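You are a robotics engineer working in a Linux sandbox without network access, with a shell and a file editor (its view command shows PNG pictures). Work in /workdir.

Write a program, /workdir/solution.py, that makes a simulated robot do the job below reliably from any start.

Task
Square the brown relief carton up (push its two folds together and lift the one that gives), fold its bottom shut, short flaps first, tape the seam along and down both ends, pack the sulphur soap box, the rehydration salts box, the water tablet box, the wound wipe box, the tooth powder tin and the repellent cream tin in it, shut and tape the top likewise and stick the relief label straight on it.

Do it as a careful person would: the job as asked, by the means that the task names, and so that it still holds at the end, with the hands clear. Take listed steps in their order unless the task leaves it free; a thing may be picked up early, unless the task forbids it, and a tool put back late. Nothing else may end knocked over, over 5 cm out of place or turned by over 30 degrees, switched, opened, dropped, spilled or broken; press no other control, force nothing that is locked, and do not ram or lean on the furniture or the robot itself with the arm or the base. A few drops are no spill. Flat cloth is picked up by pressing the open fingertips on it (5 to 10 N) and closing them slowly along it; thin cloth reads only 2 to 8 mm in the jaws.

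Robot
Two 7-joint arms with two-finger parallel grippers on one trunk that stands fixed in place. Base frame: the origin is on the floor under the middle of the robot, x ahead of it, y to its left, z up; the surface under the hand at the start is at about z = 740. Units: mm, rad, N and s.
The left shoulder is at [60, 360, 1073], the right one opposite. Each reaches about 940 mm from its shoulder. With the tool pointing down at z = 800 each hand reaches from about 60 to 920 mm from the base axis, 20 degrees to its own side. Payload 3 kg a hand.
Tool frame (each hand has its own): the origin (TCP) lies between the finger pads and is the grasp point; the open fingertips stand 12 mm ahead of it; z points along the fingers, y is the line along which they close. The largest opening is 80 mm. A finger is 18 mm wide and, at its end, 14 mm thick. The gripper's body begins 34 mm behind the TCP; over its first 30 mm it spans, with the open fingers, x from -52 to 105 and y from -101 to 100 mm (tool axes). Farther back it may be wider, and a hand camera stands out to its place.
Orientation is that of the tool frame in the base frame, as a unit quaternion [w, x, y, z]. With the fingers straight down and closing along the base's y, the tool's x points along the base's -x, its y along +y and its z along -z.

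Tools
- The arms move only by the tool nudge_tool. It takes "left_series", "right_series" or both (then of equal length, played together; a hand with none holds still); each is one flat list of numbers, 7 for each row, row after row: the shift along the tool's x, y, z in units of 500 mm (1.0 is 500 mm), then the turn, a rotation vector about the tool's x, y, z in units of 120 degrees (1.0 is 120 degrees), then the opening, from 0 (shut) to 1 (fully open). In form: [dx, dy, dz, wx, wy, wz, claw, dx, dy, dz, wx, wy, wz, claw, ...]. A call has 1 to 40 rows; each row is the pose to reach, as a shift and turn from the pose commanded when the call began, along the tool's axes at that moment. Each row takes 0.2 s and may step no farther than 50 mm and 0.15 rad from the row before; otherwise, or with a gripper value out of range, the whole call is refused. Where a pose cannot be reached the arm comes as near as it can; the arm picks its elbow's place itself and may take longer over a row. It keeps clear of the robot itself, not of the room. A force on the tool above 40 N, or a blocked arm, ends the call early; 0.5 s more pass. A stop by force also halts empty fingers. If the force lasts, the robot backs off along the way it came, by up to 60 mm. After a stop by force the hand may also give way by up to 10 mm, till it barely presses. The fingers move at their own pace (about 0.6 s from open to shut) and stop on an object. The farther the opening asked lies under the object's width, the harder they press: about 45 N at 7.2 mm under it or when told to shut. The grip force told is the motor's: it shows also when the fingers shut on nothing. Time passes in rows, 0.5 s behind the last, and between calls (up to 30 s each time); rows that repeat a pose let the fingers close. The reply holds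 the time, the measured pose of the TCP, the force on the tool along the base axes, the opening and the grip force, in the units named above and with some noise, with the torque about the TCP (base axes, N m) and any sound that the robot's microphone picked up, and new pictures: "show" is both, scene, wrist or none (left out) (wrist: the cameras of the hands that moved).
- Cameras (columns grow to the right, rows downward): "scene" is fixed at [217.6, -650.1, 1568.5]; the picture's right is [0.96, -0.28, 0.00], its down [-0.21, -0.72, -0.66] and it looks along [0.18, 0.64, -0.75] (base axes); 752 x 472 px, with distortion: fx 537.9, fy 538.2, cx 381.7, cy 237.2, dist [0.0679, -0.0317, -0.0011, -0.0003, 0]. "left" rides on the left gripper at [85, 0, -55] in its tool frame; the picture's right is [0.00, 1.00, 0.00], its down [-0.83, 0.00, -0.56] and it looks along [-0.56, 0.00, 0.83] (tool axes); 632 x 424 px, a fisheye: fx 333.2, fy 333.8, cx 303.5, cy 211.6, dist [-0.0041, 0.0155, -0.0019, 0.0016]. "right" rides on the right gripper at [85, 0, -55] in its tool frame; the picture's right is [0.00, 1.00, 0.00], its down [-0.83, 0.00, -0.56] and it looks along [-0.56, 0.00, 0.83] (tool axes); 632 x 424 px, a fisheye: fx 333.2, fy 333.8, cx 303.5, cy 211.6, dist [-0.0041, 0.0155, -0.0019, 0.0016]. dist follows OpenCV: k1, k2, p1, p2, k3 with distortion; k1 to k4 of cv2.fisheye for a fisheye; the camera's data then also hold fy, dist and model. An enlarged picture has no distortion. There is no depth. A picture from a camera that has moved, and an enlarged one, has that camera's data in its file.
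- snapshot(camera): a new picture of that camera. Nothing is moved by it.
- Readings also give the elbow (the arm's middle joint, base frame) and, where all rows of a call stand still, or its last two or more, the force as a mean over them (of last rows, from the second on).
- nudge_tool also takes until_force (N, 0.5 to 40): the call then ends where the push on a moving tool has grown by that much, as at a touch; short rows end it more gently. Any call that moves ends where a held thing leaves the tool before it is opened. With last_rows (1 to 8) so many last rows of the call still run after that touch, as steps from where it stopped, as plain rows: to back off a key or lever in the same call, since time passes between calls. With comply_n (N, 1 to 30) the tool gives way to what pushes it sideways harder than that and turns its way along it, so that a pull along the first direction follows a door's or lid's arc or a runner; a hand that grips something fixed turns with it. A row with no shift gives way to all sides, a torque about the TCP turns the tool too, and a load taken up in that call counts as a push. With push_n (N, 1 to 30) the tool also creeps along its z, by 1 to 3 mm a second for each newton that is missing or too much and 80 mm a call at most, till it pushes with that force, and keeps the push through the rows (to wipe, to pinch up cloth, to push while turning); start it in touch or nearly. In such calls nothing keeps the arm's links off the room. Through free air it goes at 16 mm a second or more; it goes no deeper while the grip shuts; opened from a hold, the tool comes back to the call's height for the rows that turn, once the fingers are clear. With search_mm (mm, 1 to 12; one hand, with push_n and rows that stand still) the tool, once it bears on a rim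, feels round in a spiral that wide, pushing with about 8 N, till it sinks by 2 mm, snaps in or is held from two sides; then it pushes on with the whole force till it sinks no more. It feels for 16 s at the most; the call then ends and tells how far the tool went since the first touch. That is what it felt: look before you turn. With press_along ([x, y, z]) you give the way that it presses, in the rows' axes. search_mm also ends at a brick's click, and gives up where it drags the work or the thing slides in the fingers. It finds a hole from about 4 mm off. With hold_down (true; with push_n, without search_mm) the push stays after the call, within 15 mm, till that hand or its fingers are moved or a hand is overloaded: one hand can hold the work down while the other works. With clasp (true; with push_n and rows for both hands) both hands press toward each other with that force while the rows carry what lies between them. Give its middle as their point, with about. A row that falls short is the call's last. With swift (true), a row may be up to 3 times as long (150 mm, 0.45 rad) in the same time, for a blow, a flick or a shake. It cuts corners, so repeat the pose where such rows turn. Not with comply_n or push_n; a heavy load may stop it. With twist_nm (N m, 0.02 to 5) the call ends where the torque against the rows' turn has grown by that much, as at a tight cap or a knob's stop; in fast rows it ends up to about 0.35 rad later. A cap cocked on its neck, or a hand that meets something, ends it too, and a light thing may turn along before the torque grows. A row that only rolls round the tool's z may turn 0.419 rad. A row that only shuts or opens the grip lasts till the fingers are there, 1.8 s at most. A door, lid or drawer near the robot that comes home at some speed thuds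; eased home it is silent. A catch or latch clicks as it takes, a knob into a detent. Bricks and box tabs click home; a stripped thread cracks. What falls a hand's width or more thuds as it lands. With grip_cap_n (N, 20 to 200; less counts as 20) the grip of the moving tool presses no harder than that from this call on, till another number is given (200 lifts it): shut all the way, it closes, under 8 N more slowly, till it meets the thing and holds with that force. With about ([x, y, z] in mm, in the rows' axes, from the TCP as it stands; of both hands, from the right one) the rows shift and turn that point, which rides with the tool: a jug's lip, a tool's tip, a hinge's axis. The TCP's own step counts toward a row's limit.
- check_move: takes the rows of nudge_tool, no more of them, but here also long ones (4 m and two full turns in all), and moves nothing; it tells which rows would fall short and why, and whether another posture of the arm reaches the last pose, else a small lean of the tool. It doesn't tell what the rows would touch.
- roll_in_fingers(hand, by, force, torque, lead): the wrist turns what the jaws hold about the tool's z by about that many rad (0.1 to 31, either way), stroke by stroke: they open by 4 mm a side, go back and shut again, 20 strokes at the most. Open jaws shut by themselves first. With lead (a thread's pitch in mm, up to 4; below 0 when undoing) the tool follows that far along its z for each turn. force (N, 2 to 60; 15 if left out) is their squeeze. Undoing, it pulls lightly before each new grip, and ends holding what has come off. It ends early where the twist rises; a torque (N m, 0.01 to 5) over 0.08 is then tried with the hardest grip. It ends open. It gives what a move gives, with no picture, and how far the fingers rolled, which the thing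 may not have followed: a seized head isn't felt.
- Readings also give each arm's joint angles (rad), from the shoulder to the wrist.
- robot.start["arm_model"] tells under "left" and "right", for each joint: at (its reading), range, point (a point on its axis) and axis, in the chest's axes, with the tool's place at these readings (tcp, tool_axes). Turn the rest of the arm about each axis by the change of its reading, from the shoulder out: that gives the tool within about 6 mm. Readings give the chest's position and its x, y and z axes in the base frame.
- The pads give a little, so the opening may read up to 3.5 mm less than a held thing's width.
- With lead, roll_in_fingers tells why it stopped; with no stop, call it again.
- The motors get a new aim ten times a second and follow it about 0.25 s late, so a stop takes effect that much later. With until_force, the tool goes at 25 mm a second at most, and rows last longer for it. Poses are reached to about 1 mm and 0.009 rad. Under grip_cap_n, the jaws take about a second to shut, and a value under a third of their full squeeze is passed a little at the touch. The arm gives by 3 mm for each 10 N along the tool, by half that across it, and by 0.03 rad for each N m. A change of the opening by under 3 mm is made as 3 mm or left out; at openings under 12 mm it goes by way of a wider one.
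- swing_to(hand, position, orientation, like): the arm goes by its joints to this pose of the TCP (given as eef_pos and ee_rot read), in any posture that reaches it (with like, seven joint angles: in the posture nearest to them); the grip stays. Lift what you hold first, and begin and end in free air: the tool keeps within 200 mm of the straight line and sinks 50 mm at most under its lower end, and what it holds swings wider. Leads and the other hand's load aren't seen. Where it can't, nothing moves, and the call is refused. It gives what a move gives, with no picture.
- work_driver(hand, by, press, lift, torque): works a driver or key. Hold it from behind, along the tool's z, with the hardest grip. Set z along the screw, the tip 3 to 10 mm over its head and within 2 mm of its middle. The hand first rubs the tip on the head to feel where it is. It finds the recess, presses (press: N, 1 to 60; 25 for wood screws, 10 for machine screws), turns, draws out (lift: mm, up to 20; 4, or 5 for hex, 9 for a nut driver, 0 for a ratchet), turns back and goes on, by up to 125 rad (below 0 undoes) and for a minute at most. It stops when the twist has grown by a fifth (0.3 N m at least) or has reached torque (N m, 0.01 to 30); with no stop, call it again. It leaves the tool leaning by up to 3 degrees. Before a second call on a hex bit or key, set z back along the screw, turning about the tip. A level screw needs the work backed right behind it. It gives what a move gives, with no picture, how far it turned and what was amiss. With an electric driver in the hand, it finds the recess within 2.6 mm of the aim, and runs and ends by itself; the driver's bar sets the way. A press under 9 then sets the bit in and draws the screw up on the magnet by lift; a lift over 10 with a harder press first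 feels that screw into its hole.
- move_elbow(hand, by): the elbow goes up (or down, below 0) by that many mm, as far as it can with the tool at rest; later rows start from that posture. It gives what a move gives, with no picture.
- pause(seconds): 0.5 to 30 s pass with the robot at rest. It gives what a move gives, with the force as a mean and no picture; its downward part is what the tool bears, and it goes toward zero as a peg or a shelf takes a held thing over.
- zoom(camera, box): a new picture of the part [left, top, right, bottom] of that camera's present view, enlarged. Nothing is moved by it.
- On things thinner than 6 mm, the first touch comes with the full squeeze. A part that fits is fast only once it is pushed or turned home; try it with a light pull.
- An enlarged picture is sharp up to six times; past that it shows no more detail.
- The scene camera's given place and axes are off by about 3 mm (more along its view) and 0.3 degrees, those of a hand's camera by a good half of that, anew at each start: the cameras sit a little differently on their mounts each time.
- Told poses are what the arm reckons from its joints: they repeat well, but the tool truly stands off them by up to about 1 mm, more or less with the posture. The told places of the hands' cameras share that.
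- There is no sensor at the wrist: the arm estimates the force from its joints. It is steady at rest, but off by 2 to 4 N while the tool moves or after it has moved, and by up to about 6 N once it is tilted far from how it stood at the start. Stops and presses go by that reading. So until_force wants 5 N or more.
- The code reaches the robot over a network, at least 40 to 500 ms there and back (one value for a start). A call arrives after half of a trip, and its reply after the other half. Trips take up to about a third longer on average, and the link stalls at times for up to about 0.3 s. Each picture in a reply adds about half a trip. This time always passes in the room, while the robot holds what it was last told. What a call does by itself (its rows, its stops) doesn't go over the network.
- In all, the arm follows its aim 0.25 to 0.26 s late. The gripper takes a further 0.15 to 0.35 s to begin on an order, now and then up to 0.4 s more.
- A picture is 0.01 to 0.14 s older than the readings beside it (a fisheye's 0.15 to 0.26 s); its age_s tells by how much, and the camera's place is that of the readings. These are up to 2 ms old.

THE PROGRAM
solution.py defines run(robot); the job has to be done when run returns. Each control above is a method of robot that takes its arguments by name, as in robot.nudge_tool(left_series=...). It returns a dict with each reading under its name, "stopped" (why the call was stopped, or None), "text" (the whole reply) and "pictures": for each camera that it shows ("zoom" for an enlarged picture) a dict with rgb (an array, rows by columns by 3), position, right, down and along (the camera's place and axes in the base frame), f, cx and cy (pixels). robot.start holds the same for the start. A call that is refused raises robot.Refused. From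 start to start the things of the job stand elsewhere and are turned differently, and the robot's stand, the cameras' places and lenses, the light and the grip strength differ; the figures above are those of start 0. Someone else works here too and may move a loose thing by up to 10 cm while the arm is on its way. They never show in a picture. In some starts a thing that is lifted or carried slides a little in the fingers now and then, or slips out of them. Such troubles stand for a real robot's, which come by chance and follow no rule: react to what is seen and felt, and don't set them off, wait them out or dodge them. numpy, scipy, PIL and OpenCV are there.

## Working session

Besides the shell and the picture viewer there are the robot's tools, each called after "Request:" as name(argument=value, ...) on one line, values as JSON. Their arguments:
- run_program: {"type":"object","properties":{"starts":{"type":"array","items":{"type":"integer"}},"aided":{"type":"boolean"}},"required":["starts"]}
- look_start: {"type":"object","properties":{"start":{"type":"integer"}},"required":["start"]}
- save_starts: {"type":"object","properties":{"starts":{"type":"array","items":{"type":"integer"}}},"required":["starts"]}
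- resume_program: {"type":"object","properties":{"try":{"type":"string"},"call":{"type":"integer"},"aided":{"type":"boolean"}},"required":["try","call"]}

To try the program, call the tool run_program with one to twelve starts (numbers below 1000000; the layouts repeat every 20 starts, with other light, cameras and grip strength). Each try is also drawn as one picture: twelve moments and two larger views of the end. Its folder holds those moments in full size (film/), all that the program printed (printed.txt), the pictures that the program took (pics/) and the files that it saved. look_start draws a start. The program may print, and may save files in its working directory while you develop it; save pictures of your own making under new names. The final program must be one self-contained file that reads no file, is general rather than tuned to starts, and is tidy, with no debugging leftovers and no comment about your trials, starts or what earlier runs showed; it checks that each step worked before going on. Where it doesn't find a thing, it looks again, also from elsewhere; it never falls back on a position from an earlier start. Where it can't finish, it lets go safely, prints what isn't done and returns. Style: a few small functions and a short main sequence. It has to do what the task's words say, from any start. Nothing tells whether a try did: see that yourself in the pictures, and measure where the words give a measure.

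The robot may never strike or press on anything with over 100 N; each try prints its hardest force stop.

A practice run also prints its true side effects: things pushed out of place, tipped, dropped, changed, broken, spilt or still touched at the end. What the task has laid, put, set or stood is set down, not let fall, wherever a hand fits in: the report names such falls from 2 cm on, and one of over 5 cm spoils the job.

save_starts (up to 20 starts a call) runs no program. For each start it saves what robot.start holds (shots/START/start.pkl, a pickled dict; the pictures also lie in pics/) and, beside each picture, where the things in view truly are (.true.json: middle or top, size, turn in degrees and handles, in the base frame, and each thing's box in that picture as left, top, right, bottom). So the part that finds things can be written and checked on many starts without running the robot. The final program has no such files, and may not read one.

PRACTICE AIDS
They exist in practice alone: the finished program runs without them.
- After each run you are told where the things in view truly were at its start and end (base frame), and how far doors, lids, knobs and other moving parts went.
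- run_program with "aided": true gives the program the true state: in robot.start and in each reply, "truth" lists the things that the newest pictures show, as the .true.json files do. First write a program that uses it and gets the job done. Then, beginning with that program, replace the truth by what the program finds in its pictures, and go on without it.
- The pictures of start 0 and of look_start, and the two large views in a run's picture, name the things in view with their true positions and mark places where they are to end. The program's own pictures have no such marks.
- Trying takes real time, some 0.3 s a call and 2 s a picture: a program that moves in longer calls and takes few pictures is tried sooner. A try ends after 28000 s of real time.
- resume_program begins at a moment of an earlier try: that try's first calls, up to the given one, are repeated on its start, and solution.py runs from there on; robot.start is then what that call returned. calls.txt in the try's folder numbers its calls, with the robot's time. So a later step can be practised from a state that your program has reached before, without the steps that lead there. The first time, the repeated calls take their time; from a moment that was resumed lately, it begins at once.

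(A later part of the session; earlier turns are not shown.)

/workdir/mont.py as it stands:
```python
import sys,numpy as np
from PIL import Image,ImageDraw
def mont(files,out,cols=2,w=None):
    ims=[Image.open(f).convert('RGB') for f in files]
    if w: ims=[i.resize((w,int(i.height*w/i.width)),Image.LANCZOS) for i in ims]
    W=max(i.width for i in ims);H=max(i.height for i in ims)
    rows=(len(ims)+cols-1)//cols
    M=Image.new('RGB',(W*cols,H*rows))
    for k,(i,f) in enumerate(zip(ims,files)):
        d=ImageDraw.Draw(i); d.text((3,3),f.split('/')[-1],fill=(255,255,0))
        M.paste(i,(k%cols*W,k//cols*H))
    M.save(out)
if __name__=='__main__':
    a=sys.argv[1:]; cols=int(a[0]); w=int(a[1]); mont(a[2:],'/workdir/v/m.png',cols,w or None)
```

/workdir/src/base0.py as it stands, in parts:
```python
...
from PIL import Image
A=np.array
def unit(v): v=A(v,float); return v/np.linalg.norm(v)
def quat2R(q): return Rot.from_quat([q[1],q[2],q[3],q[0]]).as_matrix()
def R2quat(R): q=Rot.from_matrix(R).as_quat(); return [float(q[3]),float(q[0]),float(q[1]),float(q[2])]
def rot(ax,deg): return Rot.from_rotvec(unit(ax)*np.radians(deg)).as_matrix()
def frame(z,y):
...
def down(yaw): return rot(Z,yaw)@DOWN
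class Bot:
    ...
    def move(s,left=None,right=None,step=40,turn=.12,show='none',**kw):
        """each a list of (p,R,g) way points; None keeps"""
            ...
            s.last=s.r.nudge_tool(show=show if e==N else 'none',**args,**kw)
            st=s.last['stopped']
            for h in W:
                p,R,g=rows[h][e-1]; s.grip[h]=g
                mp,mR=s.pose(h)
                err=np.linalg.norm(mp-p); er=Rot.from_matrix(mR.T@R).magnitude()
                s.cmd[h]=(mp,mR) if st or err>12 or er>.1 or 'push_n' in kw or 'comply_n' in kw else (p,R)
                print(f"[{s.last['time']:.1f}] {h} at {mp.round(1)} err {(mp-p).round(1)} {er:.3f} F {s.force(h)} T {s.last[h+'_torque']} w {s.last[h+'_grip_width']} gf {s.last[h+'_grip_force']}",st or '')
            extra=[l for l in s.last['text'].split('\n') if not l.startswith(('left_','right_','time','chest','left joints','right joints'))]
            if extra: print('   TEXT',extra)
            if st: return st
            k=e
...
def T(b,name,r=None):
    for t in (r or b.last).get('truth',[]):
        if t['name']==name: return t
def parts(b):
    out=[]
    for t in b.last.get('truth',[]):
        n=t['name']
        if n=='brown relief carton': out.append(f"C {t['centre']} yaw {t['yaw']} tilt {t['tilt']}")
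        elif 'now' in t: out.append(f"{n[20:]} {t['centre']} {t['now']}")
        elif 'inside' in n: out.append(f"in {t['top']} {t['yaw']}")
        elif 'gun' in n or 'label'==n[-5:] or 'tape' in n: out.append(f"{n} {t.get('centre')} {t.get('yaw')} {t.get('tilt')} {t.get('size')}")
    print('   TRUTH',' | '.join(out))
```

Request:
run_program(starts=[3])

```text
start 3: the program ran to its end; ended at 30 s after 20 calls; force stops 0; side effects: none; picture: runs/003_start3/film.png
truly, at the start (base frame, mm): brown relief carton middle [403.0, -85.0, 742.0], turned -90.0 degrees; sulphur soap box middle [290.0, 134.0, 754.0], turned 53.0 degrees; brown relief carton inside top [363.0, -85.0, 838.0], turned -90.0 degrees; rehydration salts box middle [424.0, 316.0, 756.0], turned 82.0 degrees; water tablet box middle [286.0, 251.0, 752.0], turned -121.0 degrees; wound wipe box middle [397.0, 193.0, 755.0], turned 33.0 degrees; tooth powder tin middle [543.0, 265.0, 757.0], turned -21.0 degrees; repellent cream tin middle [629.0, 251.0, 754.0], turned -128.0 degrees; relief label middle [516.0, 116.0, 815.0], turned -90.0 degrees; carton leaflet middle [757.0, -180.0, 873.0], turned -90.0 degrees; brown relief carton left top flap middle [493.0, -70.0, 749.0], turned to 0.0 degrees (shut 90.0, open 0.0); brown relief carton front top flap middle [497.0, -85.0, 742.0], turned to 0.0 degrees (shut 90.0, open 0.0); brown relief carton back top flap middle [497.0, -275.0, 752.0], turned to 0.0 degrees (shut 90.0, open 0.0); label feeder middle [544.0, 116.0, 777.0], turned -90.0 degrees; brown relief carton left wall middle [403.0, -70.0, 749.0], turned to 2.0 degrees (shut 90.0, open 0.0); brown relief carton back wall middle [403.0, -275.0, 752.0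], turned to 178.0 degrees (shut 90.0, open 0.0)
truly, at the end (base frame, mm): brown relief carton middle [403.0, -85.0, 742.0], turned -90.0 degrees; sulphur soap box middle [290.0, 134.0, 754.0], turned 53.0 degrees; brown relief carton inside top [363.0, -85.0, 838.0], turned -90.0 degrees; rehydration salts box middle [424.0, 316.0, 756.0], turned 82.0 degrees; water tablet box middle [286.0, 251.0, 752.0], turned -121.0 degrees; wound wipe box middle [397.0, 193.0, 755.0], turned 33.0 degrees; tooth powder tin middle [543.0, 265.0, 757.0], turned -21.0 degrees; repellent cream tin middle [629.0, 251.0, 754.0], turned -128.0 degrees; relief label middle [516.0, 116.0, 815.0], turned -90.0 degrees; brown relief carton left top flap middle [493.0, -70.0, 749.0], turned to 0.0 degrees (shut 90.0, open 0.0); brown relief carton left wall middle [403.0, -70.0, 749.0], turned to 2.0 degrees (shut 90.0, open 0.0); brown relief carton front top flap middle [497.0, -85.0, 742.0], turned to 0.0 degrees (shut 90.0, open 0.0); brown relief carton back top flap middle [497.0, -275.0, 752.0], turned to 0.0 degrees (shut 90.0, open 0.0); brown relief carton back wall middle [403.0, -275.0, 752.0], turned to 178.0 degrees (shut 90.0, open 0.0); brown relief carton left bottom flap middle [313.0, -70.0, 749.0], turned to 0.0 degrees (shut 90.0, open 0.0); brown relief carton front bottom flap middle [309.0, -85.0, 742.0], turned to 0.0 degrees (shut 90.0, open 0.0)
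truly, parts that move: brown relief carton left top flap turns from 90 (shut) to 0 (open) degrees: 0 at the start, 0 to 0 on the way, 0 at the end; brown relief carton front top flap turns from 90 (shut) to 0 (open) degrees: 0 at the start, 0 to 0 on the way, 0 at the end; brown relief carton back top flap turns from 90 (shut) to 0 (open) degrees: 0 at the start, 0 to 0 on the way, 0 at the end; brown relief carton left wall turns from 90 (shut) to 0 (open) degrees: 2 at the start, 2 to 2 on the way, 2 at the end; brown relief carton back wall turns from 90 (shut) to 0 (open) degrees: 178 at the start, 178 to 178 on the way, 178 at the end; brown relief carton left bottom flap turns from 90 (shut) to 0 (open) degrees: 0 at the start, 0 to 0 on the way, 0 at the end; brown relief carton right top flap turns from 90 (shut) to 0 (open) degrees: -0 at the start, -0 to -0 on the way, -0 at the end; brown relief carton right wall turns from 90 (shut) to 0 (open) degrees: 2 at the start, 2 to 2 on the way, 2 at the end
[2.6] left at [420.3 130.  999.8] err [ 0.3  0.  -0.2] 0.002 F [-0.7  0.9 -1.1] T [0.04, -0.01, 0.11] w 79.9 gf 0.0 
[2.6] right at [ 499.8 -520.3  999.9] err [-0.2 -0.3 -0.1] 0.004 F [-0.2  1.2  0.4] T [-0.22, -0.06, 0.13] w 79.9 gf 0.1 
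[4.3] right at [ 579.5 -534.9  844.8] err [ 0.1  0.1 -1. ] 0.002 F [2.6 1.9 1. ] T [-0.1, 0.03, 0.23] w 79.9 gf 0.1 
[5.8] right at [ 478.6 -505.4  935.1] err [-0.8 -0.4 -0.7] 0.005 F [ 1.2  2.2 -0.3] T [-0.09, 0.01, 0.24] w 79.9 gf 0.1 
[9.4] right at [ 520.6 -540.2  949.3] err [ 0.6 -0.2 -0.7] 0.005 F [-0.8 -0.2  0.1] T [0.05, -0.16, 0.25] w 79.9 gf 0.1 
[10.6] right at [ 559.8 -555.6  871.4] err [-0.2  0.4 -0.9] 0.004 F [0.5 0.2 0.2] T [-0.01, -0.25, 0.22] w 79.9 gf 0.1 
[11.9] right at [ 519.6 -539.7  949.3] err [-0.4  0.3 -0.7] 0.003 F [ 0.6  0.3 -0.8] T [-0.17, -0.03, 0.09] w 79.9 gf 0.0 
[15.3] right at [ 519.6 -539.9  949.2] err [-0.4  0.1 -0.8] 0.007 F [ 1.5  0.4 -1.3] T [-0.2, 0.05, 0.12] w 79.9 gf 0.1 
[17.9] right at [ 632.2 -539.8  843.2] err [-6.3  0.2  5.3] 0.057 F [4.8 0.4 0.5] T [0.12, 0.31, 0.25] w 79.9 gf 0.1 
   TEXT ['right hand out of reach, approached as far as the arm can: row 9 (row 9: the arm is stretched; short by 9.0 mm and 0.052 rad)']
[21.7] left at [396.1 115.7 924.7] err [ 0.4 -0.3 -0.3] 0.004 F [ 0.  -1.   0.9] T [0.12, 0.08, 0.2] w 79.9 gf 0.0 
[21.7] right at [ 433.9 -149.9  995.2] err [-16.1   0.1  -4.8] 0.060 F [ 0.7 -1.2 -0.8] T [0.08, -0.1, 0.01] w 79.9 gf 0.0 
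[23.1] left at [ 419.3  129.7 1000.2] err [-0.7 -0.3  0.2] 0.006 F [ 0.  -1.1 -2.1] T [0.13, 0.01, -0.01] w 79.9 gf 0.0 
[26.4] left at [ 450.    32.7 1195.6] err [ 0. -0. -0.] 0.008 F [-1.1 -1.  -1.8] T [-0.08, -0.1, -0.11] w 79.9 gf 0.0 
[30.0] right at [ 450.3 -149.9  999.4] err [ 0.3  0.1 -0.6] 0.006 F [-1.9 -0.4 -0.1] T [-0.19, -0.31, 0.04] w 0.0 gf 18.8
```

```bash
cd /workdir; python3 mont.py 2 0 $(ls runs/003_start3/pics/*zoom*.png | head -4); cp v/m.png v/m1.png;  python3 mont.py 2 0 $(ls runs/003_start3/pics/*zoom*.png | tail -3); cat runs/003_start3/pics/*zoom*.json | head -c 700
```

```text
{"position": [539.4, -535.1, 939.0], "right": [-0.0011, 1.0, 0.0023], "down": [1.0, 0.0011, 0.0002], "along": [0.0001, 0.0023, -1.0], "f": 1079.9, "cx": 358.3, "cy": 172.8, "age_s": 0.2}{"position": [438.5, -505.0, 1029.2], "right": [-0.0012, 1.0, 0.0009], "down": [1.0, 0.0012, 0.0045], "along": [0.0045, 0.0009, -1.0], "f": 396.4, "cx": 316.9, "cy": 317.1, "age_s": 0.198}{"position": [559.7, -637.5, 931.4], "right": [-1.0, -0.0017, 0.0028], "down": [0.0, 0.8554, 0.5179], "along": [-0.0032, 0.5179, -0.8554], "f": 1111.2, "cx": 325.0, "cy": 321.8, "age_s": 0.19}{"position": [632.5, -539.5, 945.5], "right": [-0.0054, 1.0, -0.0023], "down": [0.9185, 0.004, -0.3954], "along": [-0.3954, -0.0043, -
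```

View /workdir/v/m1.png

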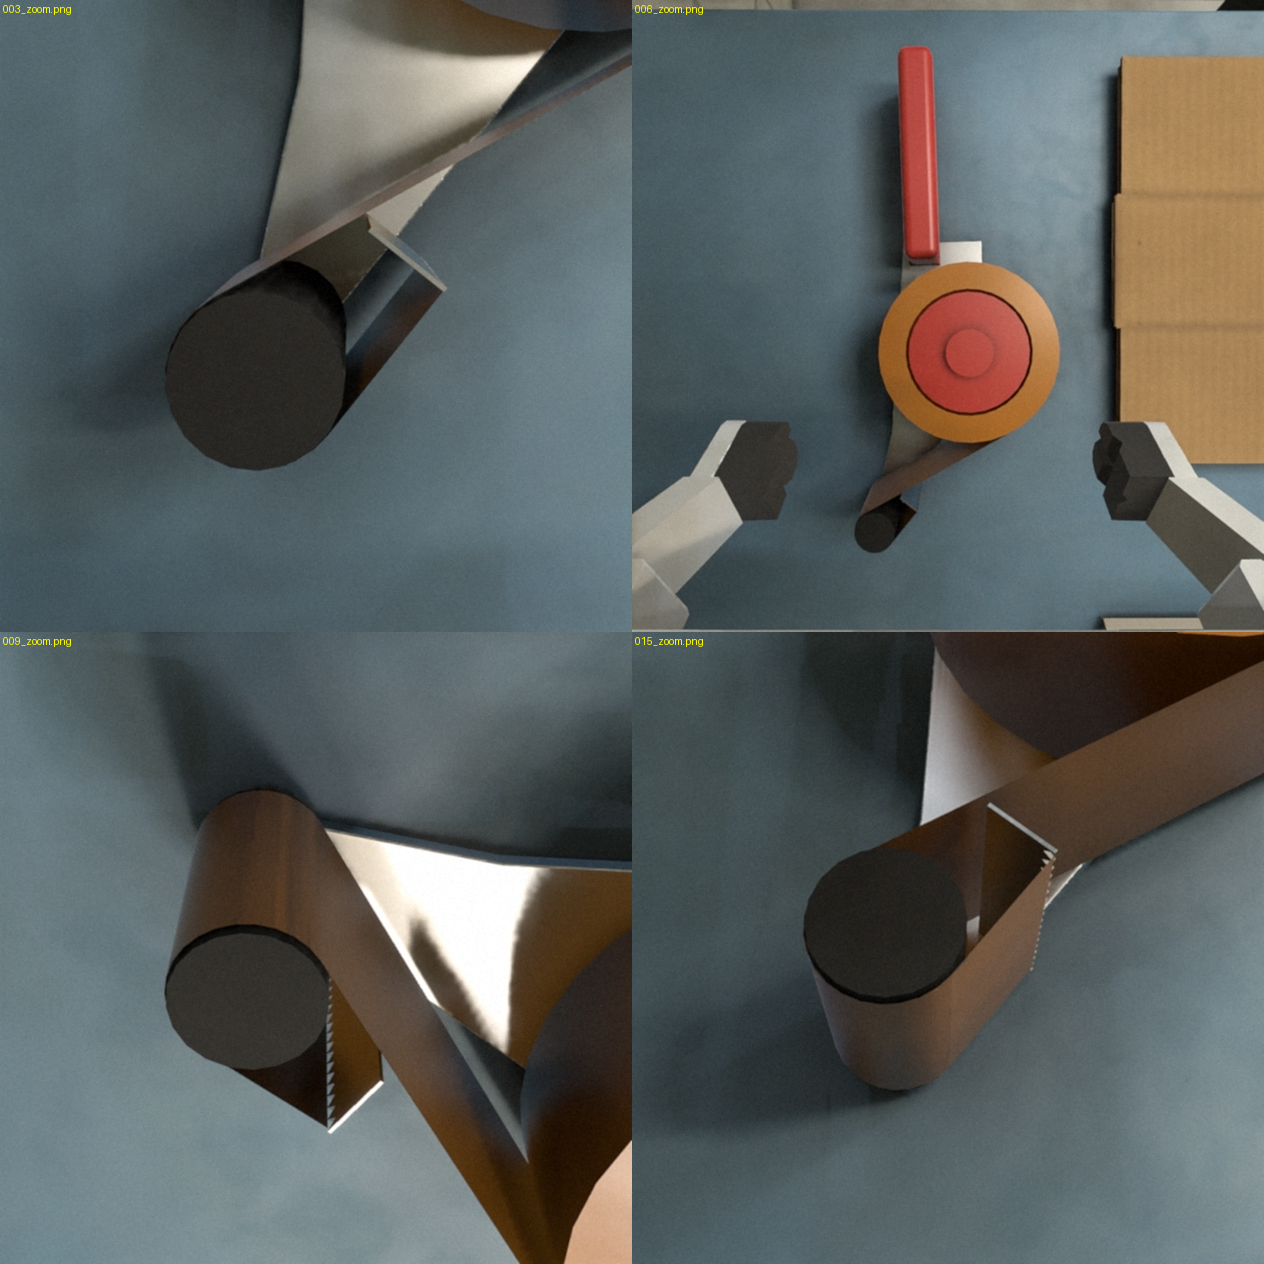

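View /workdir/v/m.png

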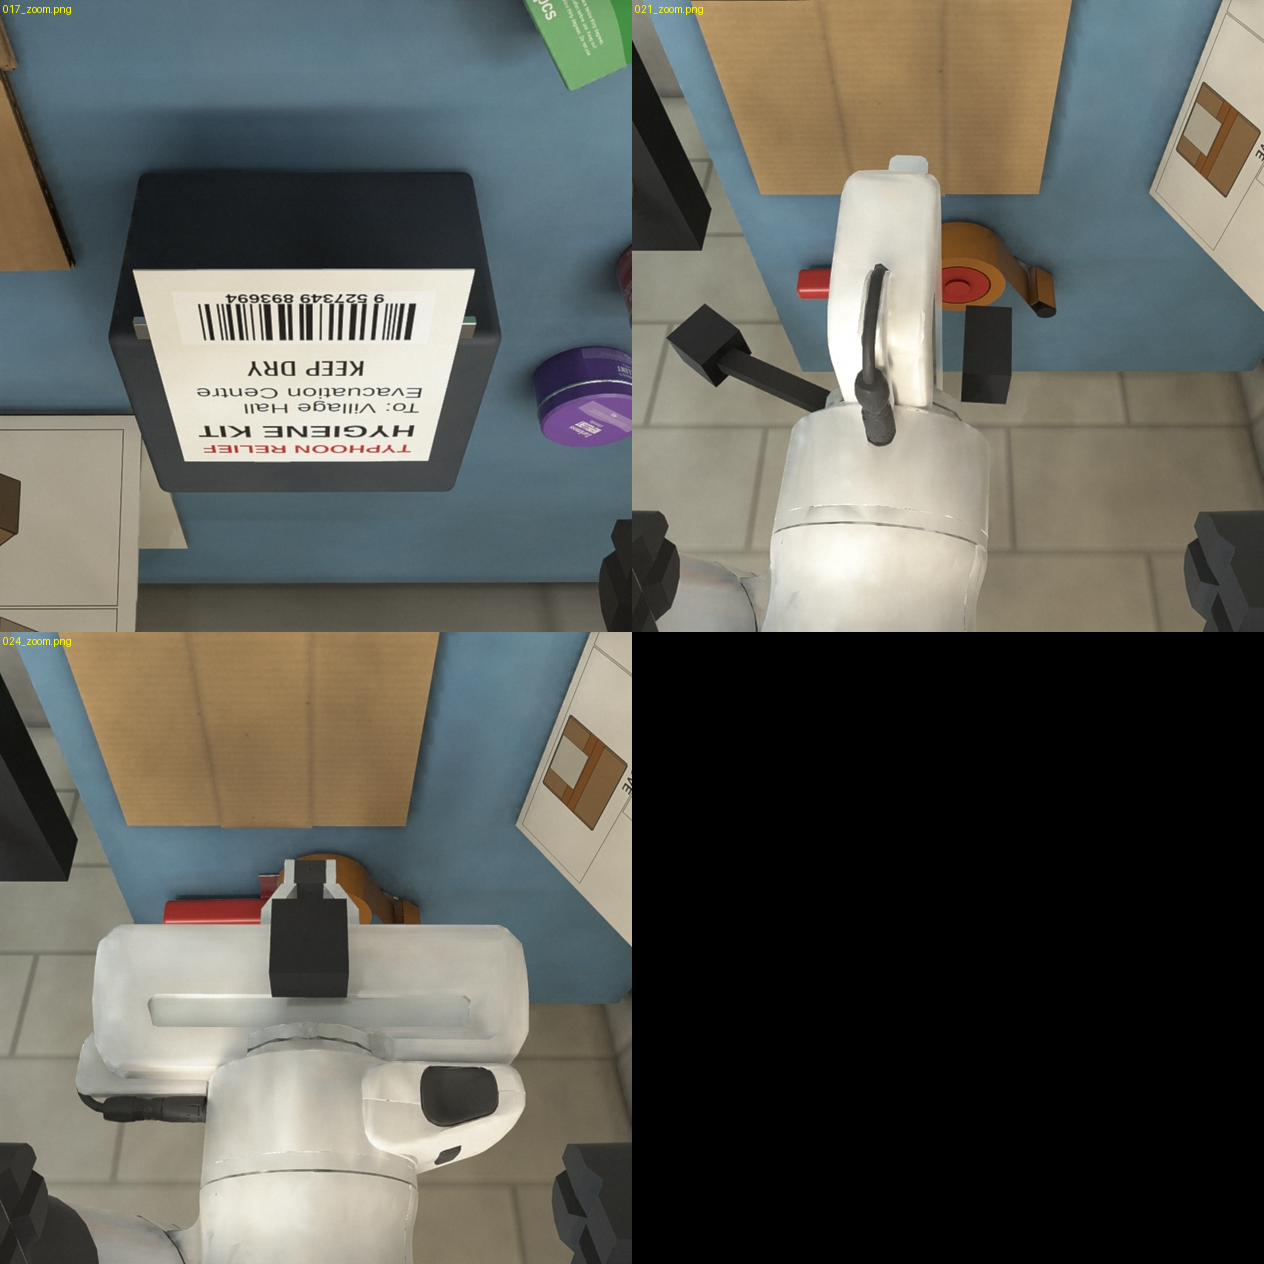

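```bash
cd /workdir; cat > src/e1.py <<'EOF'
def run(robot):
    b=Bot(robot)
    RL=down(-90); RR=down(-90)
    b.move(left=([403,40,900],RL,40),right=([403,-400,900],RR,40))
    b.move(left=([403,40,770],RL),right=([403,-400,770],RR))
    b.move(left=([403,40,753.5],RL),right=([403,-400,753.5],RR),step=10,show='both'); parts(b)
    b.move(left=([403,33,753.5],RL),right=([403,-394,753.5],RR),step=3)
    b.move(right=([403,-385,753.5],RR),step=1,until_force=8,show='scene'); parts(b)
    y0=b.cmd['right'][0][1]
    def arc(t): 
        t=np.radians(t); return ([403,y0+190*(1-np.cos(t))+min(3,t*20),753.5+190*np.sin(t)],RR)
    b.move(right=[arc(t) for t in range(1,11)],show='scene'); parts(b)
    b.move(right=[arc(t) for t in range(12,42,2)],show='both'); parts(b)
    b.move(right=[arc(t) for t in range(42,62,2)],show='both'); parts(b)
EOF
cat src/base0.py src/e1.py > solution.py
```

```text
(no output)
```

Request:
run_program(starts=[3], aided=true)

```text
start 3: the program ran to its end; ended at 20 s after 8 calls; force stops 2, the hardest at 46 N; side effects: relief label feed is still touched; picture: runs/004_start3/film.png
truly, at the start (base frame, mm): brown relief carton middle [403.0, -85.0, 742.0], turned -90.0 degrees; sulphur soap box middle [290.0, 134.0, 754.0], turned 53.0 degrees; brown relief carton inside top [363.0, -85.0, 838.0], turned -90.0 degrees; rehydration salts box middle [424.0, 316.0, 756.0], turned 82.0 degrees; water tablet box middle [286.0, 251.0, 752.0], turned -121.0 degrees; wound wipe box middle [397.0, 193.0, 755.0], turned 33.0 degrees; tooth powder tin middle [543.0, 265.0, 757.0], turned -21.0 degrees; repellent cream tin middle [629.0, 251.0, 754.0], turned -128.0 degrees; relief label middle [516.0, 116.0,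 815.0], turned -90.0 degrees; carton leaflet middle [757.0, -180.0, 873.0], turned -90.0 degrees; brown relief carton left top flap middle [493.0, -70.0, 749.0], turned to 0.0 degrees (shut 90.0, open 0.0); brown relief carton front top flap middle [497.0, -85.0, 742.0], turned to 0.0 degrees (shut 90.0, open 0.0); brown relief carton back top flap middle [497.0, -275.0, 752.0], turned to 0.0 degrees (shut 90.0, open 0.0); label feeder middle [544.0, 116.0, 777.0], turned -90.0 degrees; brown relief carton left wall middle [403.0, -70.0, 749.0], turned to 2.0 degrees (shut 90.0, open 0.0); brown relief carton back wall middle [403.0, -275.0, 752.0], turned to 178.0 degrees (shut 90.0, open 0.0)
truly, at the end (base frame, mm): brown relief carton middle [404.0, -75.0, 742.0], turned -90.0 degrees; sulphur soap box middle [290.0, 134.0, 754.0], turned 53.0 degrees; brown relief carton inside top [365.0, -75.0, 838.0], turned -90.0 degrees; water tablet box middle [286.0, 251.0, 752.0], turned -121.0 degrees; wound wipe box middle [397.0, 193.0, 755.0], turned 33.0 degrees; repellent cream tin middle [629.0, 251.0, 754.0], turned -128.0 degrees; relief label middle [516.0, 116.0, 815.0], turned -90.0 degrees; brown relief carton left wall middle [404.0, -60.0, 749.0], turned to 2.0 degrees (shut 90.0, open 0.0); brown relief carton left top flap middle [494.0, -60.0, 749.0], turned to 0.0 degrees (shut 90.0, open 0.0); brown relief carton left bottom flap middle [314.0, -60.0, 749.0], turned to 0.0 degrees (shut 90.0, open 0.0); brown relief carton front top flap middle [498.0, -76.0, 742.0], turned to 0.0 degrees (shut 90.0, open 0.0); brown relief carton front bottom flap middle [310.0, -75.0, 742.0], turned to 0.0 degrees (shut 90.0, open 0.0); label feeder middle [544.0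, 116.0, 777.0], turned -90.0 degrees; brown relief carton back wall middle [404.0, -265.0, 752.0], turned to 178.0 degrees (shut 90.0, open 0.0); brown relief carton back bottom flap middle [310.0, -265.0, 752.0], turned to 0.0 degrees (shut 90.0, open 0.0); brown relief carton back top flap middle [497.0, -265.0, 752.0], turned to 0.0 degrees (shut 90.0, open 0.0)
truly, parts that move: brown relief carton left top flap turns from 90 (shut) to 0 (open) degrees: 0 at the start, 0 to 0 on the way, 0 at the end; brown relief carton front top flap turns from 90 (shut) to 0 (open) degrees: 0 at the start, 0 to 0 on the way, 0 at the end; brown relief carton back top flap turns from 90 (shut) to 0 (open) degrees: 0 at the start, 0 to 0 on the way, 0 at the end; brown relief carton left wall turns from 90 (shut) to 0 (open) degrees: 2 at the start, 2 to 2 on the way, 2 at the end; brown relief carton back wall turns from 90 (shut) to 0 (open) degrees: 178 at the start, 178 to 178 on the way, 178 at the end; brown relief carton left bottom flap turns from 90 (shut) to 0 (open) degrees: 0 at the start, 0 to 0 on the way, 0 at the end; brown relief carton back bottom flap turns from 90 (shut) to 0 (open) degrees: 0 at the start, 0 to 0 on the way, 0 at the end; brown relief carton front bottom flap turns from 90 (shut) to 0 (open) degrees: 0 at the start, 0 to 0 on the way, 0 at the end
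116.0, 815.0] -90.0 0 [91.0, 110.0, 0.0] | left wall [404.0, -62.0, 749.0] 2.0 | back wall [404.0, -267.0, 752.0] 178.0 | red tape gun [427.0, -501.0, 769.0] 2.0 0 [307.0, 125.0, 58.0] | left top flap [494.0, -62.0, 749.0] 0.0 | left bottom flap [314.0, -62.0, 749.0] 0.0 | front top flap [498.0, -77.0, 742.0] 0.0 | back bottom flap [310.0, -267.0, 752.0] 0.0 | back top flap [497.0, -267.0, 752.0] 0.0 | front bottom flap [310.0, -77.0, 742.0] 0.0
[13.6] right at [ 402.4 -379.9  786.5] err [-0.6 -0.8  0. ] 0.005 F [-0.4  0.5  0.2] T [-0.14, -0.17, 0.06] w 40.1 gf 0.1 
   TEXT ['stops so far: 2, the hardest at 46 N']
   TRUTH C [404.0, -75.0, 742.0] yaw -90.0 tilt 0 | in [365.0, -75.0, 838.0] -90.0 | relief label [516.0, 116.0, 815.0] -90.0 0 [91.0, 110.0, 0.0] | left wall [404.0, -60.0, 749.0] 2.0 | back wall [404.0, -265.0, 752.0] 178.0 | red tape gun [427.0, -501.0, 769.0] 2.0 0 [307.0, 125.0, 58.0] | left top flap [494.0, -60.0, 749.0] 0.0 | left bottom flap [314.0, -60.0, 749.0] 0.0 | front top flap [498.0, -76.0, 742.0] 0.0 | front bottom flap [310.0, -75.0, 742.0] 0.0 | back bottom flap [310.0, -265.0, 752.0] 0.0 | back top flap [497.0, -265.0, 752.0] 0.0
[17.2] right at [ 402.8 -338.7  875.4] err [-0.2 -1.2 -0.2] 0.004 F [ 1.5 -0.9  0.2] T [0.04, 0.03, 0.12] w 40.1 gf 0.0 
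   TEXT ['stops so far: 2, the hardest at 46 N']
   TRUTH C [404.0, -75.0, 742.0] yaw -90.0 tilt 0 | in [365.0, -75.0, 838.0] -90.0 | relief label [516.0, 116.0, 815.0] -90.0 0 [91.0, 110.0, 0.0] | left wall [404.0, -60.0, 749.0] 2.0 | left top flap [494.0, -60.0, 749.0] 0.0 | left bottom flap [314.0, -60.0, 749.0] 0.0 | back wall [404.0, -265.0, 752.0] 178.0 | front top flap [498.0, -76.0, 742.0] 0.0 | front bottom flap [310.0, -75.0, 742.0] 0.0 | back bottom flap [310.0, -265.0, 752.0] 0.0 | back top flap [497.0, -265.0, 752.0] 0.0
[19.9] right at [ 402.7 -288.   918.1] err [-0.3 -1.   0.1] 0.003 F [-0.5 -1.9 -0.7] T [0.1, -0.15, 0.27] w 40.1 gf 0.0 
   TEXT ['stops so far: 2, the hardest at 46 N']
   TRUTH C [404.0, -75.0, 742.0] yaw -90.0 tilt 0 | in [365.0, -75.0, 838.0] -90.0 | relief label [516.0, 116.0, 815.0] -90.0 0 [91.0, 110.0, 0.0] | left wall [404.0, -60.0, 749.0] 2.0 | left top flap [494.0, -60.0, 749.0] 0.0 | left bottom flap [314.0, -60.0, 749.0] 0.0 | front top flap [498.0, -76.0, 742.0] 0.0 | front bottom flap [310.0, -75.0, 742.0] 0.0 | back wall [404.0, -265.0, 752.0] 178.0 | back bottom flap [310.0, -265.0, 752.0] 0.0 | back top flap [497.0, -265.0, 752.0] 0.0
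```

```bash
cd /workdir; python3 - <<'EOF'
s=open('src/base0.py').read()
s=s.replace("A=np.array\n","A=np.array\ndef print(*a):\n    with open('log.txt','a') as f: f.write(' '.join(str(x) for x in a)+'\\n')\n")
s=s.replace("""elif 'now' in t: out.append(f"{n[20:]} {t['centre']} {t['now']}")""","""elif 'now' in t: out.append(f"{''.join(w[0] if w!='back' else 'k' for w in n[20:].split())} {t['now']:.0f}")""")
s=s.replace("""elif 'gun' in n or 'label'==n[-5:] or 'tape' in n:""","""elif ('gun' in n or 'label'==n[-5:] or 'tape' in n) and all_:""").replace("def parts(b):","def parts(b,all_=False):")
s=s.replace("'right joints'))","'right joints','stops so far'))")
open('src/base0.py','w').write(s)
EOF
cat > src/e1.py <<'EOF'
def run(robot):
    b=Bot(robot)
    RL=down(-90); RR=down(-90)
    b.move(left=([340,40,900],RL,80),right=([385,-402,900],RR,25))
    b.move(left=([340,40,770],RL),right=([385,-402,770],RR))
    b.move(left=([340,40,753.5],RL),right=([385,-402,753.5],RR),step=10,show='both'); parts(b)
    b.move(left=([340,34,753.5],RL),right=([385,-397,753.5],RR),step=3)
    b.move(right=([385,-385,753.5],RR),step=1,until_force=8,show='scene'); parts(b)
    y0=b.cmd['right'][0][1]
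    def arc(t): 
        t=np.radians(t); return ([385,y0+190*(1-np.cos(t))+min(3,t*20),753.5+190*np.sin(t)],RR)
    b.move(right=[arc(t) for t in range(1,11)],show='scene'); parts(b)
    b.move(right=[arc(t) for t in range(12,42,2)],show='both'); parts(b)
    b.move(right=[arc(t) for t in range(42,62,2)],show='both'); parts(b)
EOF
cat src/base0.py src/e1.py > solution.py
cat > L.sh <<'EOF'
#!/bin/bash
d=$(ls -d /workdir/runs/* | tail -1); echo $d; cat $d/log.txt | cut -c1-${1:-260}
EOF
chmod +x L.sh
```

```text
(no output)
```

Request:
run_program(starts=[3], aided=true)

```text
start 3: the program ran to its end; ended at 19 s after 8 calls; force stops 1, the hardest at 43 N; side effects: none; picture: runs/005_start3/film.png
truly, at the start (base frame, mm): brown relief carton middle [403.0, -85.0, 742.0], turned -90.0 degrees; sulphur soap box middle [290.0, 134.0, 754.0], turned 53.0 degrees; brown relief carton inside top [363.0, -85.0, 838.0], turned -90.0 degrees; rehydration salts box middle [424.0, 316.0, 756.0], turned 82.0 degrees; water tablet box middle [286.0, 251.0, 752.0], turned -121.0 degrees; wound wipe box middle [397.0, 193.0, 755.0], turned 33.0 degrees; tooth powder tin middle [543.0, 265.0, 757.0], turned -21.0 degrees; repellent cream tin middle [629.0, 251.0, 754.0], turned -128.0 degrees; relief label middle [516.0, 116.0, 815.0], turned -90.0 degrees; carton leaflet middle [757.0, -180.0, 873.0], turned -90.0 degrees; brown relief carton left top flap middle [493.0, -70.0, 749.0], turned to 0.0 degrees (shut 90.0, open 0.0); brown relief carton front top flap middle [497.0, -85.0, 742.0], turned to 0.0 degrees (shut 90.0, open 0.0); brown relief carton back top flap middle [497.0, -275.0, 752.0], turned to 0.0 degrees (shut 90.0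, open 0.0); label feeder middle [544.0, 116.0, 777.0], turned -90.0 degrees; brown relief carton left wall middle [403.0, -70.0, 749.0], turned to 2.0 degrees (shut 90.0, open 0.0); brown relief carton back wall middle [403.0, -275.0, 752.0], turned to 178.0 degrees (shut 90.0, open 0.0)
truly, at the end (base frame, mm): brown relief carton middle [403.0, -69.0, 742.0], turned -89.0 degrees; sulphur soap box middle [290.0, 134.0, 754.0], turned 53.0 degrees; brown relief carton inside top [364.0, -70.0, 839.0], turned -89.0 degrees; water tablet box middle [286.0, 251.0, 752.0], turned -121.0 degrees; wound wipe box middle [397.0, 193.0, 755.0], turned 33.0 degrees; repellent cream tin middle [629.0, 251.0, 754.0], turned -128.0 degrees; relief label middle [516.0, 116.0, 815.0], turned -90.0 degrees; brown relief carton left bottom flap middle [313.0, -56.0, 749.0], turned to 0.3 degrees (shut 90.0, open 0.0); brown relief carton left wall middle [403.0, -54.0, 749.0], turned to 2.0 degrees (shut 90.0, open 0.0); brown relief carton front bottom flap middle [309.0, -71.0, 742.0], turned to -0.0 degrees (shut 90.0, open 0.0); brown relief carton back wall middle [406.0, -259.0, 752.0], turned to 178.0 degrees (shut 90.0, open 0.0); brown relief carton left top flap middle [493.0, -53.0, 749.0], turned to 0.3 degrees (shut 90.0, open 0.0); brown relief carton back bottom flap middle [312.0, -261.0, 752.0], turned to 0.4 degrees (shut 90.0, open 0.0); brown relief carton front top flap middle [497.0, -68.0, 742.0], turned to -0.0 degrees (shut 90.0, open 0.0); brown relief carton back top flap middle [500.0, -258.0, 752.0], turned to 0.4 degrees (shut 90.0, open 0.0); label feeder middle [544.0, 116.0, 777.0], turned -90.0 degrees
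truly, parts that move: brown relief carton left top flap turns from 90 (shut) to 0 (open) degrees: 0 at the start, 0 to 0.3 on the way, 0.3 at the end; brown relief carton front top flap turns from 90 (shut) to 0 (open) degrees: 0 at the start, 0 to 0 on the way, -0 at the end; brown relief carton back top flap turns from 90 (shut) to 0 (open) degrees: 0 at the start, 0 to 0.4 on the way, 0.4 at the end; brown relief carton left wall turns from 90 (shut) to 0 (open) degrees: 2 at the start, 2 to 2 on the way, 2 at the end; brown relief carton back wall turns from 90 (shut) to 0 (open) degrees: 178 at the start, 178 to 178 on the way, 178 at the end; brown relief carton left bottom flap turns from 90 (shut) to 0 (open) degrees: 0 at the start, 0 to 0.3 on the way, 0.3 at the end; brown relief carton front bottom flap turns from 90 (shut) to 0 (open) degrees: 0 at the start, 0 to 0 on the way, -0 at the end; brown relief carton back bottom flap turns from 90 (shut) to 0 (open) degrees: 0 at the start, 0 to 0.4 on the way, 0.4 at the end
```

```bash
cd /workdir; ./L.sh
```

```text
/workdir/runs/005_start3
[3.4] left at [340.   39.9 899.8] err [ 0.  -0.1 -0.2] 0.005 F [-0.5  0.1  1.2] T [-0.01, 0.07, 0.15] w 79.9 gf 0.0 
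[3.4] right at [ 384.8 -401.9  899.3] err [-0.2  0.1 -0.7] 0.006 F [-1.2  0.1  0.5] T [-0.12, -0.4, 0.14] w 25.2 gf 0.2 
[5.0] left at [339.2  40.2 770.1] err [-0.8  0.2  0.1] 0.003 F [ 0.5 -0.7 -0.4] T [0.21, 0.06, 0.05] w 79.9 gf 0.2 
[5.0] right at [ 384.9 -400.8  769.5] err [-0.1  1.2 -0.5] 0.001 F [ 0.4 -0.4  1.4] T [0.0, -0.03, 0.17] w 25.2 gf 0.1 
[6.0] left at [340.3  39.9 753.4] err [ 0.3 -0.1 -0.1] 0.004 F [-0.1 -0.3  1.3] T [0.11, -0.05, 0.2] w 79.9 gf 0.1 
[6.0] right at [ 385.3 -401.9  752.7] err [ 0.3  0.1 -0.8] 0.000 F [-0.3  0.8  0.4] T [-0.12, -0.25, 0.19] w 25.2 gf 0.0 
   TRUTH C [403.0, -85.0, 742.0] yaw -90.0 tilt 0 | in [363.0, -85.0, 838.0] -90.0 | lbf 0 | lw 2 | kw 178 | fbf 0 | kbf 0 | ktf 0 | ltf 0 | ftf 0
[7.1] left at [340.1  34.3 753.1] err [ 0.1  0.3 -0.4] 0.003 F [ 0.6  1.1 -0.1] T [-0.12, 0.09, 0.14] w 79.9 gf 0.0 
[7.1] right at [ 385.2 -397.1  752.8] err [ 0.2 -0.1 -0.7] 0.000 F [-0.1  0.2 -0.1] T [-0.01, -0.28, 0.27] w 25.2 gf 0.0 
[9.7] right at [ 384.8 -390.3  753.5] err [-0.2 -5.3  0. ] 0.001 F [-1.1  0.3  0. ] T [-0.11, -0.17, 0.33] w 25.2 gf 0.0 stopped in row 10 (right hand): the force on the tool changed by as much as was asked; the commanded pose now lies on the row's line, as fa
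   TEXT ["stopped in row 10 (right hand): the force on the tool changed by as much as was asked; the commanded pose now lies on the row's line, as far along as the tool got"]
   TRUTH C [403.0, -82.0, 742.0] yaw -90.0 tilt 0 | in [363.0, -82.0, 839.0] -90.0 | lbf 0 | kw 178 | lw 2 | fbf 0 | kbf 0 | ktf 0 | ltf 0 | ftf 0
[12.3] right at [ 385.3 -386.5  786.5] err [ 0.3 -2.1  0. ] 0.004 F [ 0.6 -5.8 -2.1] T [-0.2, -0.08, 0.14] w 25.2 gf 0.0 
   TRUTH C [403.0, -79.0, 750.0] yaw -90.0 tilt 4 | in [363.0, -72.0, 846.0] -90.0 | lbf 0 | lw 2 | kw 178 | fbf 0 | kbf 0 | ktf 0 | ltf 0 | ftf -0
[15.9] right at [ 387.4 -358.9  870.6] err [  2.4 -16.1  -5. ] 0.013 F [ 1.2  0.5 -0.3] T [-0.16, 0.04, 0.15] w 25.2 gf 0.2 stopped in row 15 (right hand): the force on the tool passed its limit at 43 N (the readings are from after the stop); the commanded pos
   TEXT ['stopped in row 15 (right hand): the force on the tool passed its limit at 43 N (the readings are from after the stop); the commanded pose is now the measured one']
   TRUTH C [403.0, -69.0, 742.0] yaw -89.0 tilt 0 | in [364.0, -70.0, 839.0] -89.0 | lbf 0 | lw 2 | fbf -0 | kw 178 | kbf 0 | ltf 0 | ktf 0 | ftf -0
[18.5] right at [ 385.3 -292.6  918.7] err [ 0.3 -0.3  0.7] 0.006 F [ 0.6 -2.4  0.8] T [0.21, -0.1, 0.29] w 25.2 gf 0.0 
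   TRUTH C [403.0, -69.0, 742.0] yaw -89.0 tilt 0 | in [364.0, -70.0, 839.0] -89.0 | lbf 0 | lw 2 | fbf -0 | kw 178 | ltf 0 | kbf 0 | ftf -0 | ktf 0
```

```bash
cd /workdir; ls runs/005_start3/pics/*.png runs/005_start3/film; python3 mont.py 2 0 runs/005_start3/pics/{003_left,003_right,007_left,007_right}.png
```

```text
runs/005_start3/pics/000_left.png
runs/005_start3/pics/000_right.png
runs/005_start3/pics/000_scene.png
runs/005_start3/pics/004_left.png
runs/005_start3/pics/004_right.png
runs/005_start3/pics/004_scene.png
runs/005_start3/pics/006_scene.png
runs/005_start3/pics/007_scene.png
runs/005_start3/pics/008_right.png
runs/005_start3/pics/008_scene.png
runs/005_start3/pics/009_right.png
runs/005_start3/pics/009_scene.png

runs/005_start3/film:
00_0s.png
01_5s.png
02_5s.png
03_6s.png
04_10s.png
05_10s.png
06_12s.png
07_12s.png
08_16s.png
09_19s.png
10_19s.png
11_19s.pngTraceback (most recent call last):
  File "/workdir/mont.py", line 14, in <module>
    a=sys.argv[1:]; cols=int(a[0]); w=int(a[1]); mont(a[2:],'/workdir/v/m.png',cols,w or None)
                                                 ~~~~^^^^^^^^^^^^^^^^^^^^^^^^^^^^^^^^^^^^^^^^^
  File "/workdir/mont.py", line 4, in mont
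    ims=[Image.open(f).convert('RGB') for f in files]
         ~~~~~~~~~~^^^
    fp = builtins.open(filename, "rb")
FileNotFoundError: [Errno 2] No such file or directory: 'runs/005_start3/pics/003_left.png'
```

View /workdir/v/m.png

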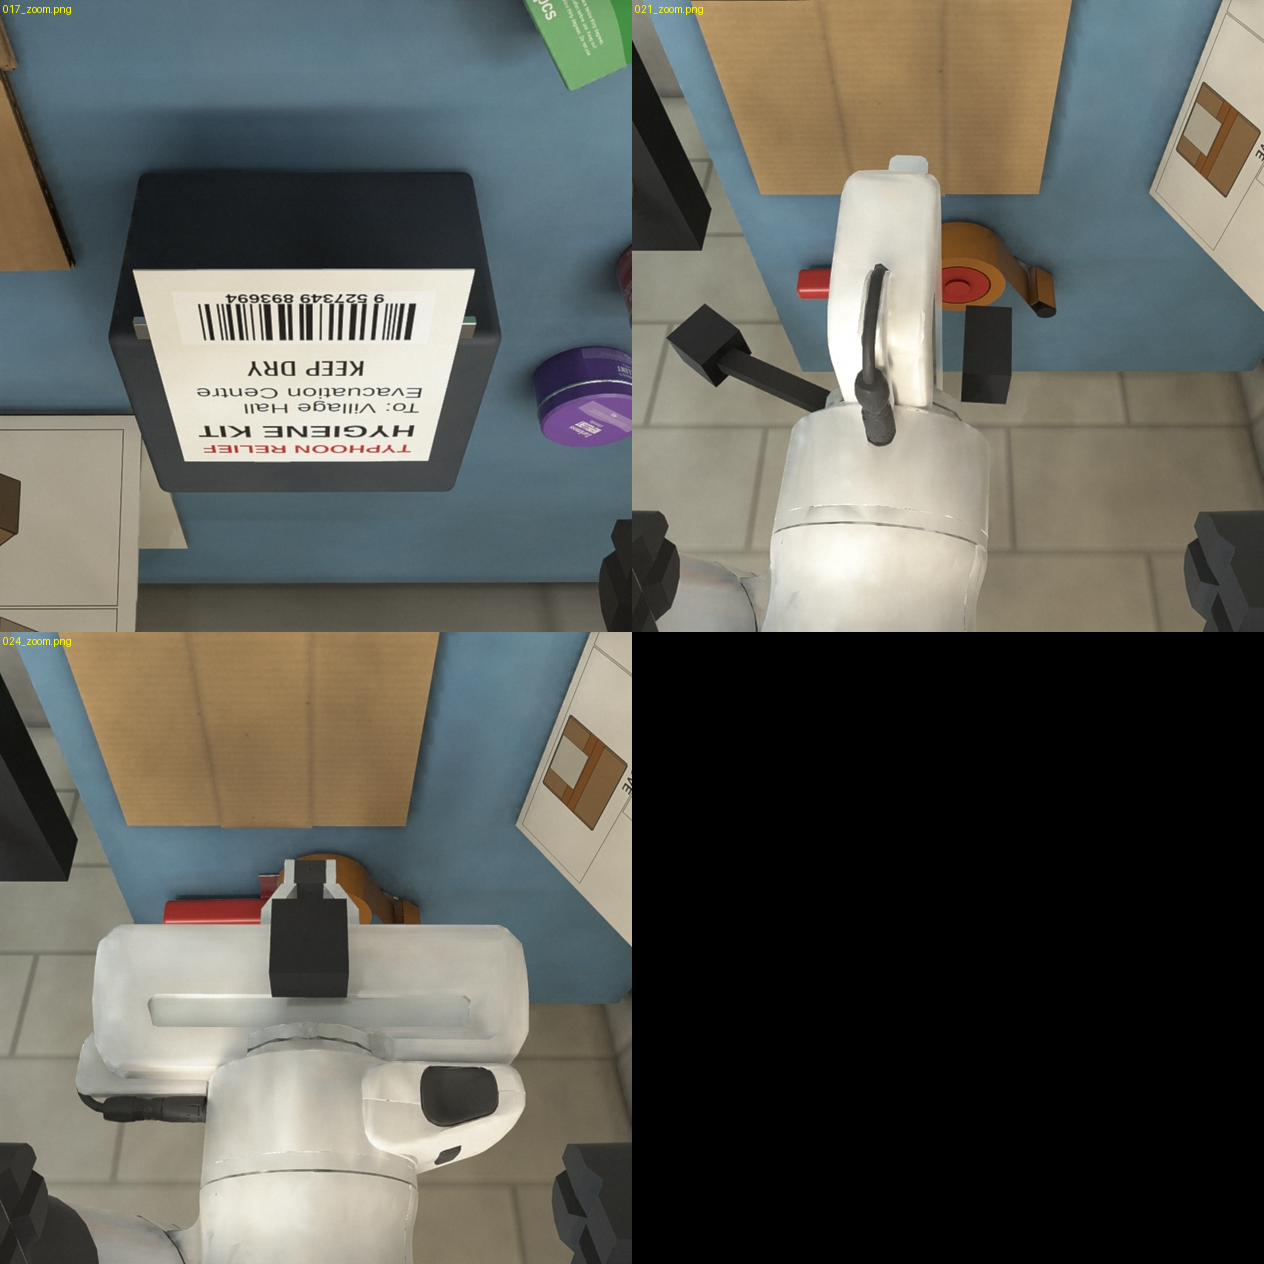

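```bash
cd /workdir; sed -i "s/^if __name__=='__main__':/if __name__=='__main__':\n    import os\n    if os.path.exists('\/workdir\/v\/m.png'): os.remove('\/workdir\/v\/m.png')/" mont.py; python3 mont.py 2 520 runs/005_start3/pics/{004_left,004_right,008_right,008_scene}.png
```

```text
(no output)
```

View /workdir/v/m.png

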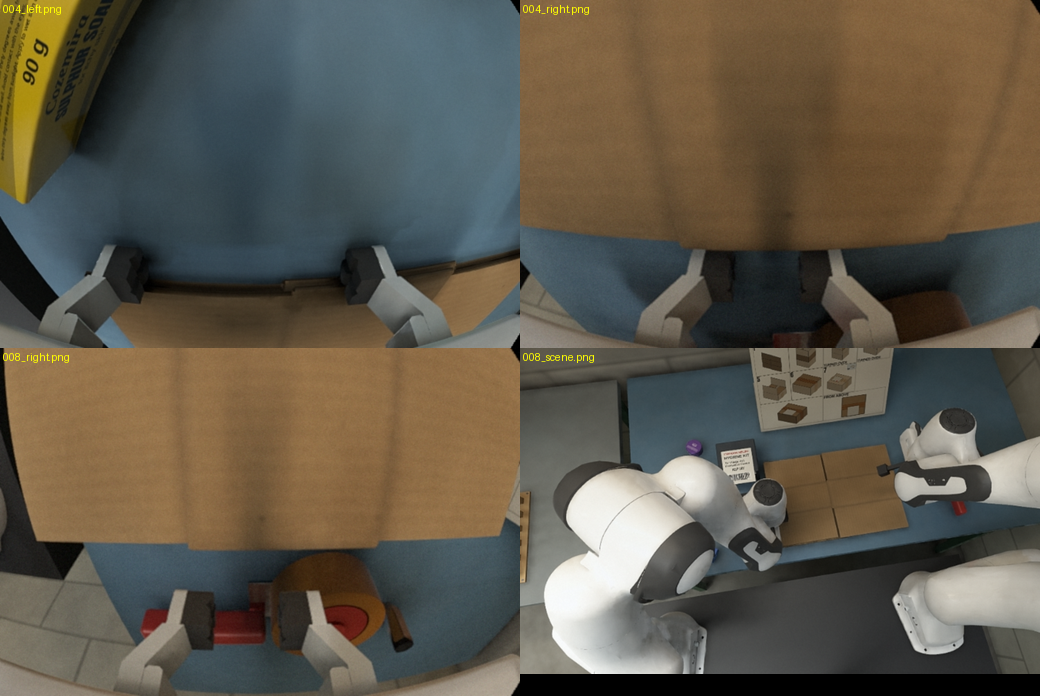

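```bash
cd /workdir; cat > src/e1.py <<'EOF'
def run(robot):
    b=Bot(robot)
    c=T(b,'brown relief carton'); Rc=rot(Z,c['yaw']+90); o=A([*c['centre'][:2],740])
    P=lambda u,v,z:o+Rc@A([u,v,z])
    RL=Rc@down(-90); RR=Rc@down(-90)
    b.move(left=(P(0,125,160),RL,45),right=(P(0,-317,160),RR,45))
    b.move(left=(P(0,125,30),RL),right=(P(0,-317,30),RR))
    b.move(left=(P(0,125,13),RL),right=(P(0,-317,13.5),RR),step=10)
    b.move(left=(P(0,119,13),RL),right=(P(0,-311,13.5),RR),step=3,show='scene'); parts(b)
    for v in (-308,-305,-303,-301):
        b.move(left=[(P(0,119,13),RL)]*4,right=[(P(0,v,13.5),RR)]*4,show='scene'); parts(b)
    for z,v in ((18,-301),(25,-301),(35,-301),(35,-299),(35,-297),(35,-295),(35,-292),(40,-289)):
        b.move(left=[(P(0,119,13),RL)]*4,right=[(P(0,v,z),RR)]*4,show='scene'); parts(b)
EOF
cat src/base0.py src/e1.py > solution.py
```

```text
(no output)
```

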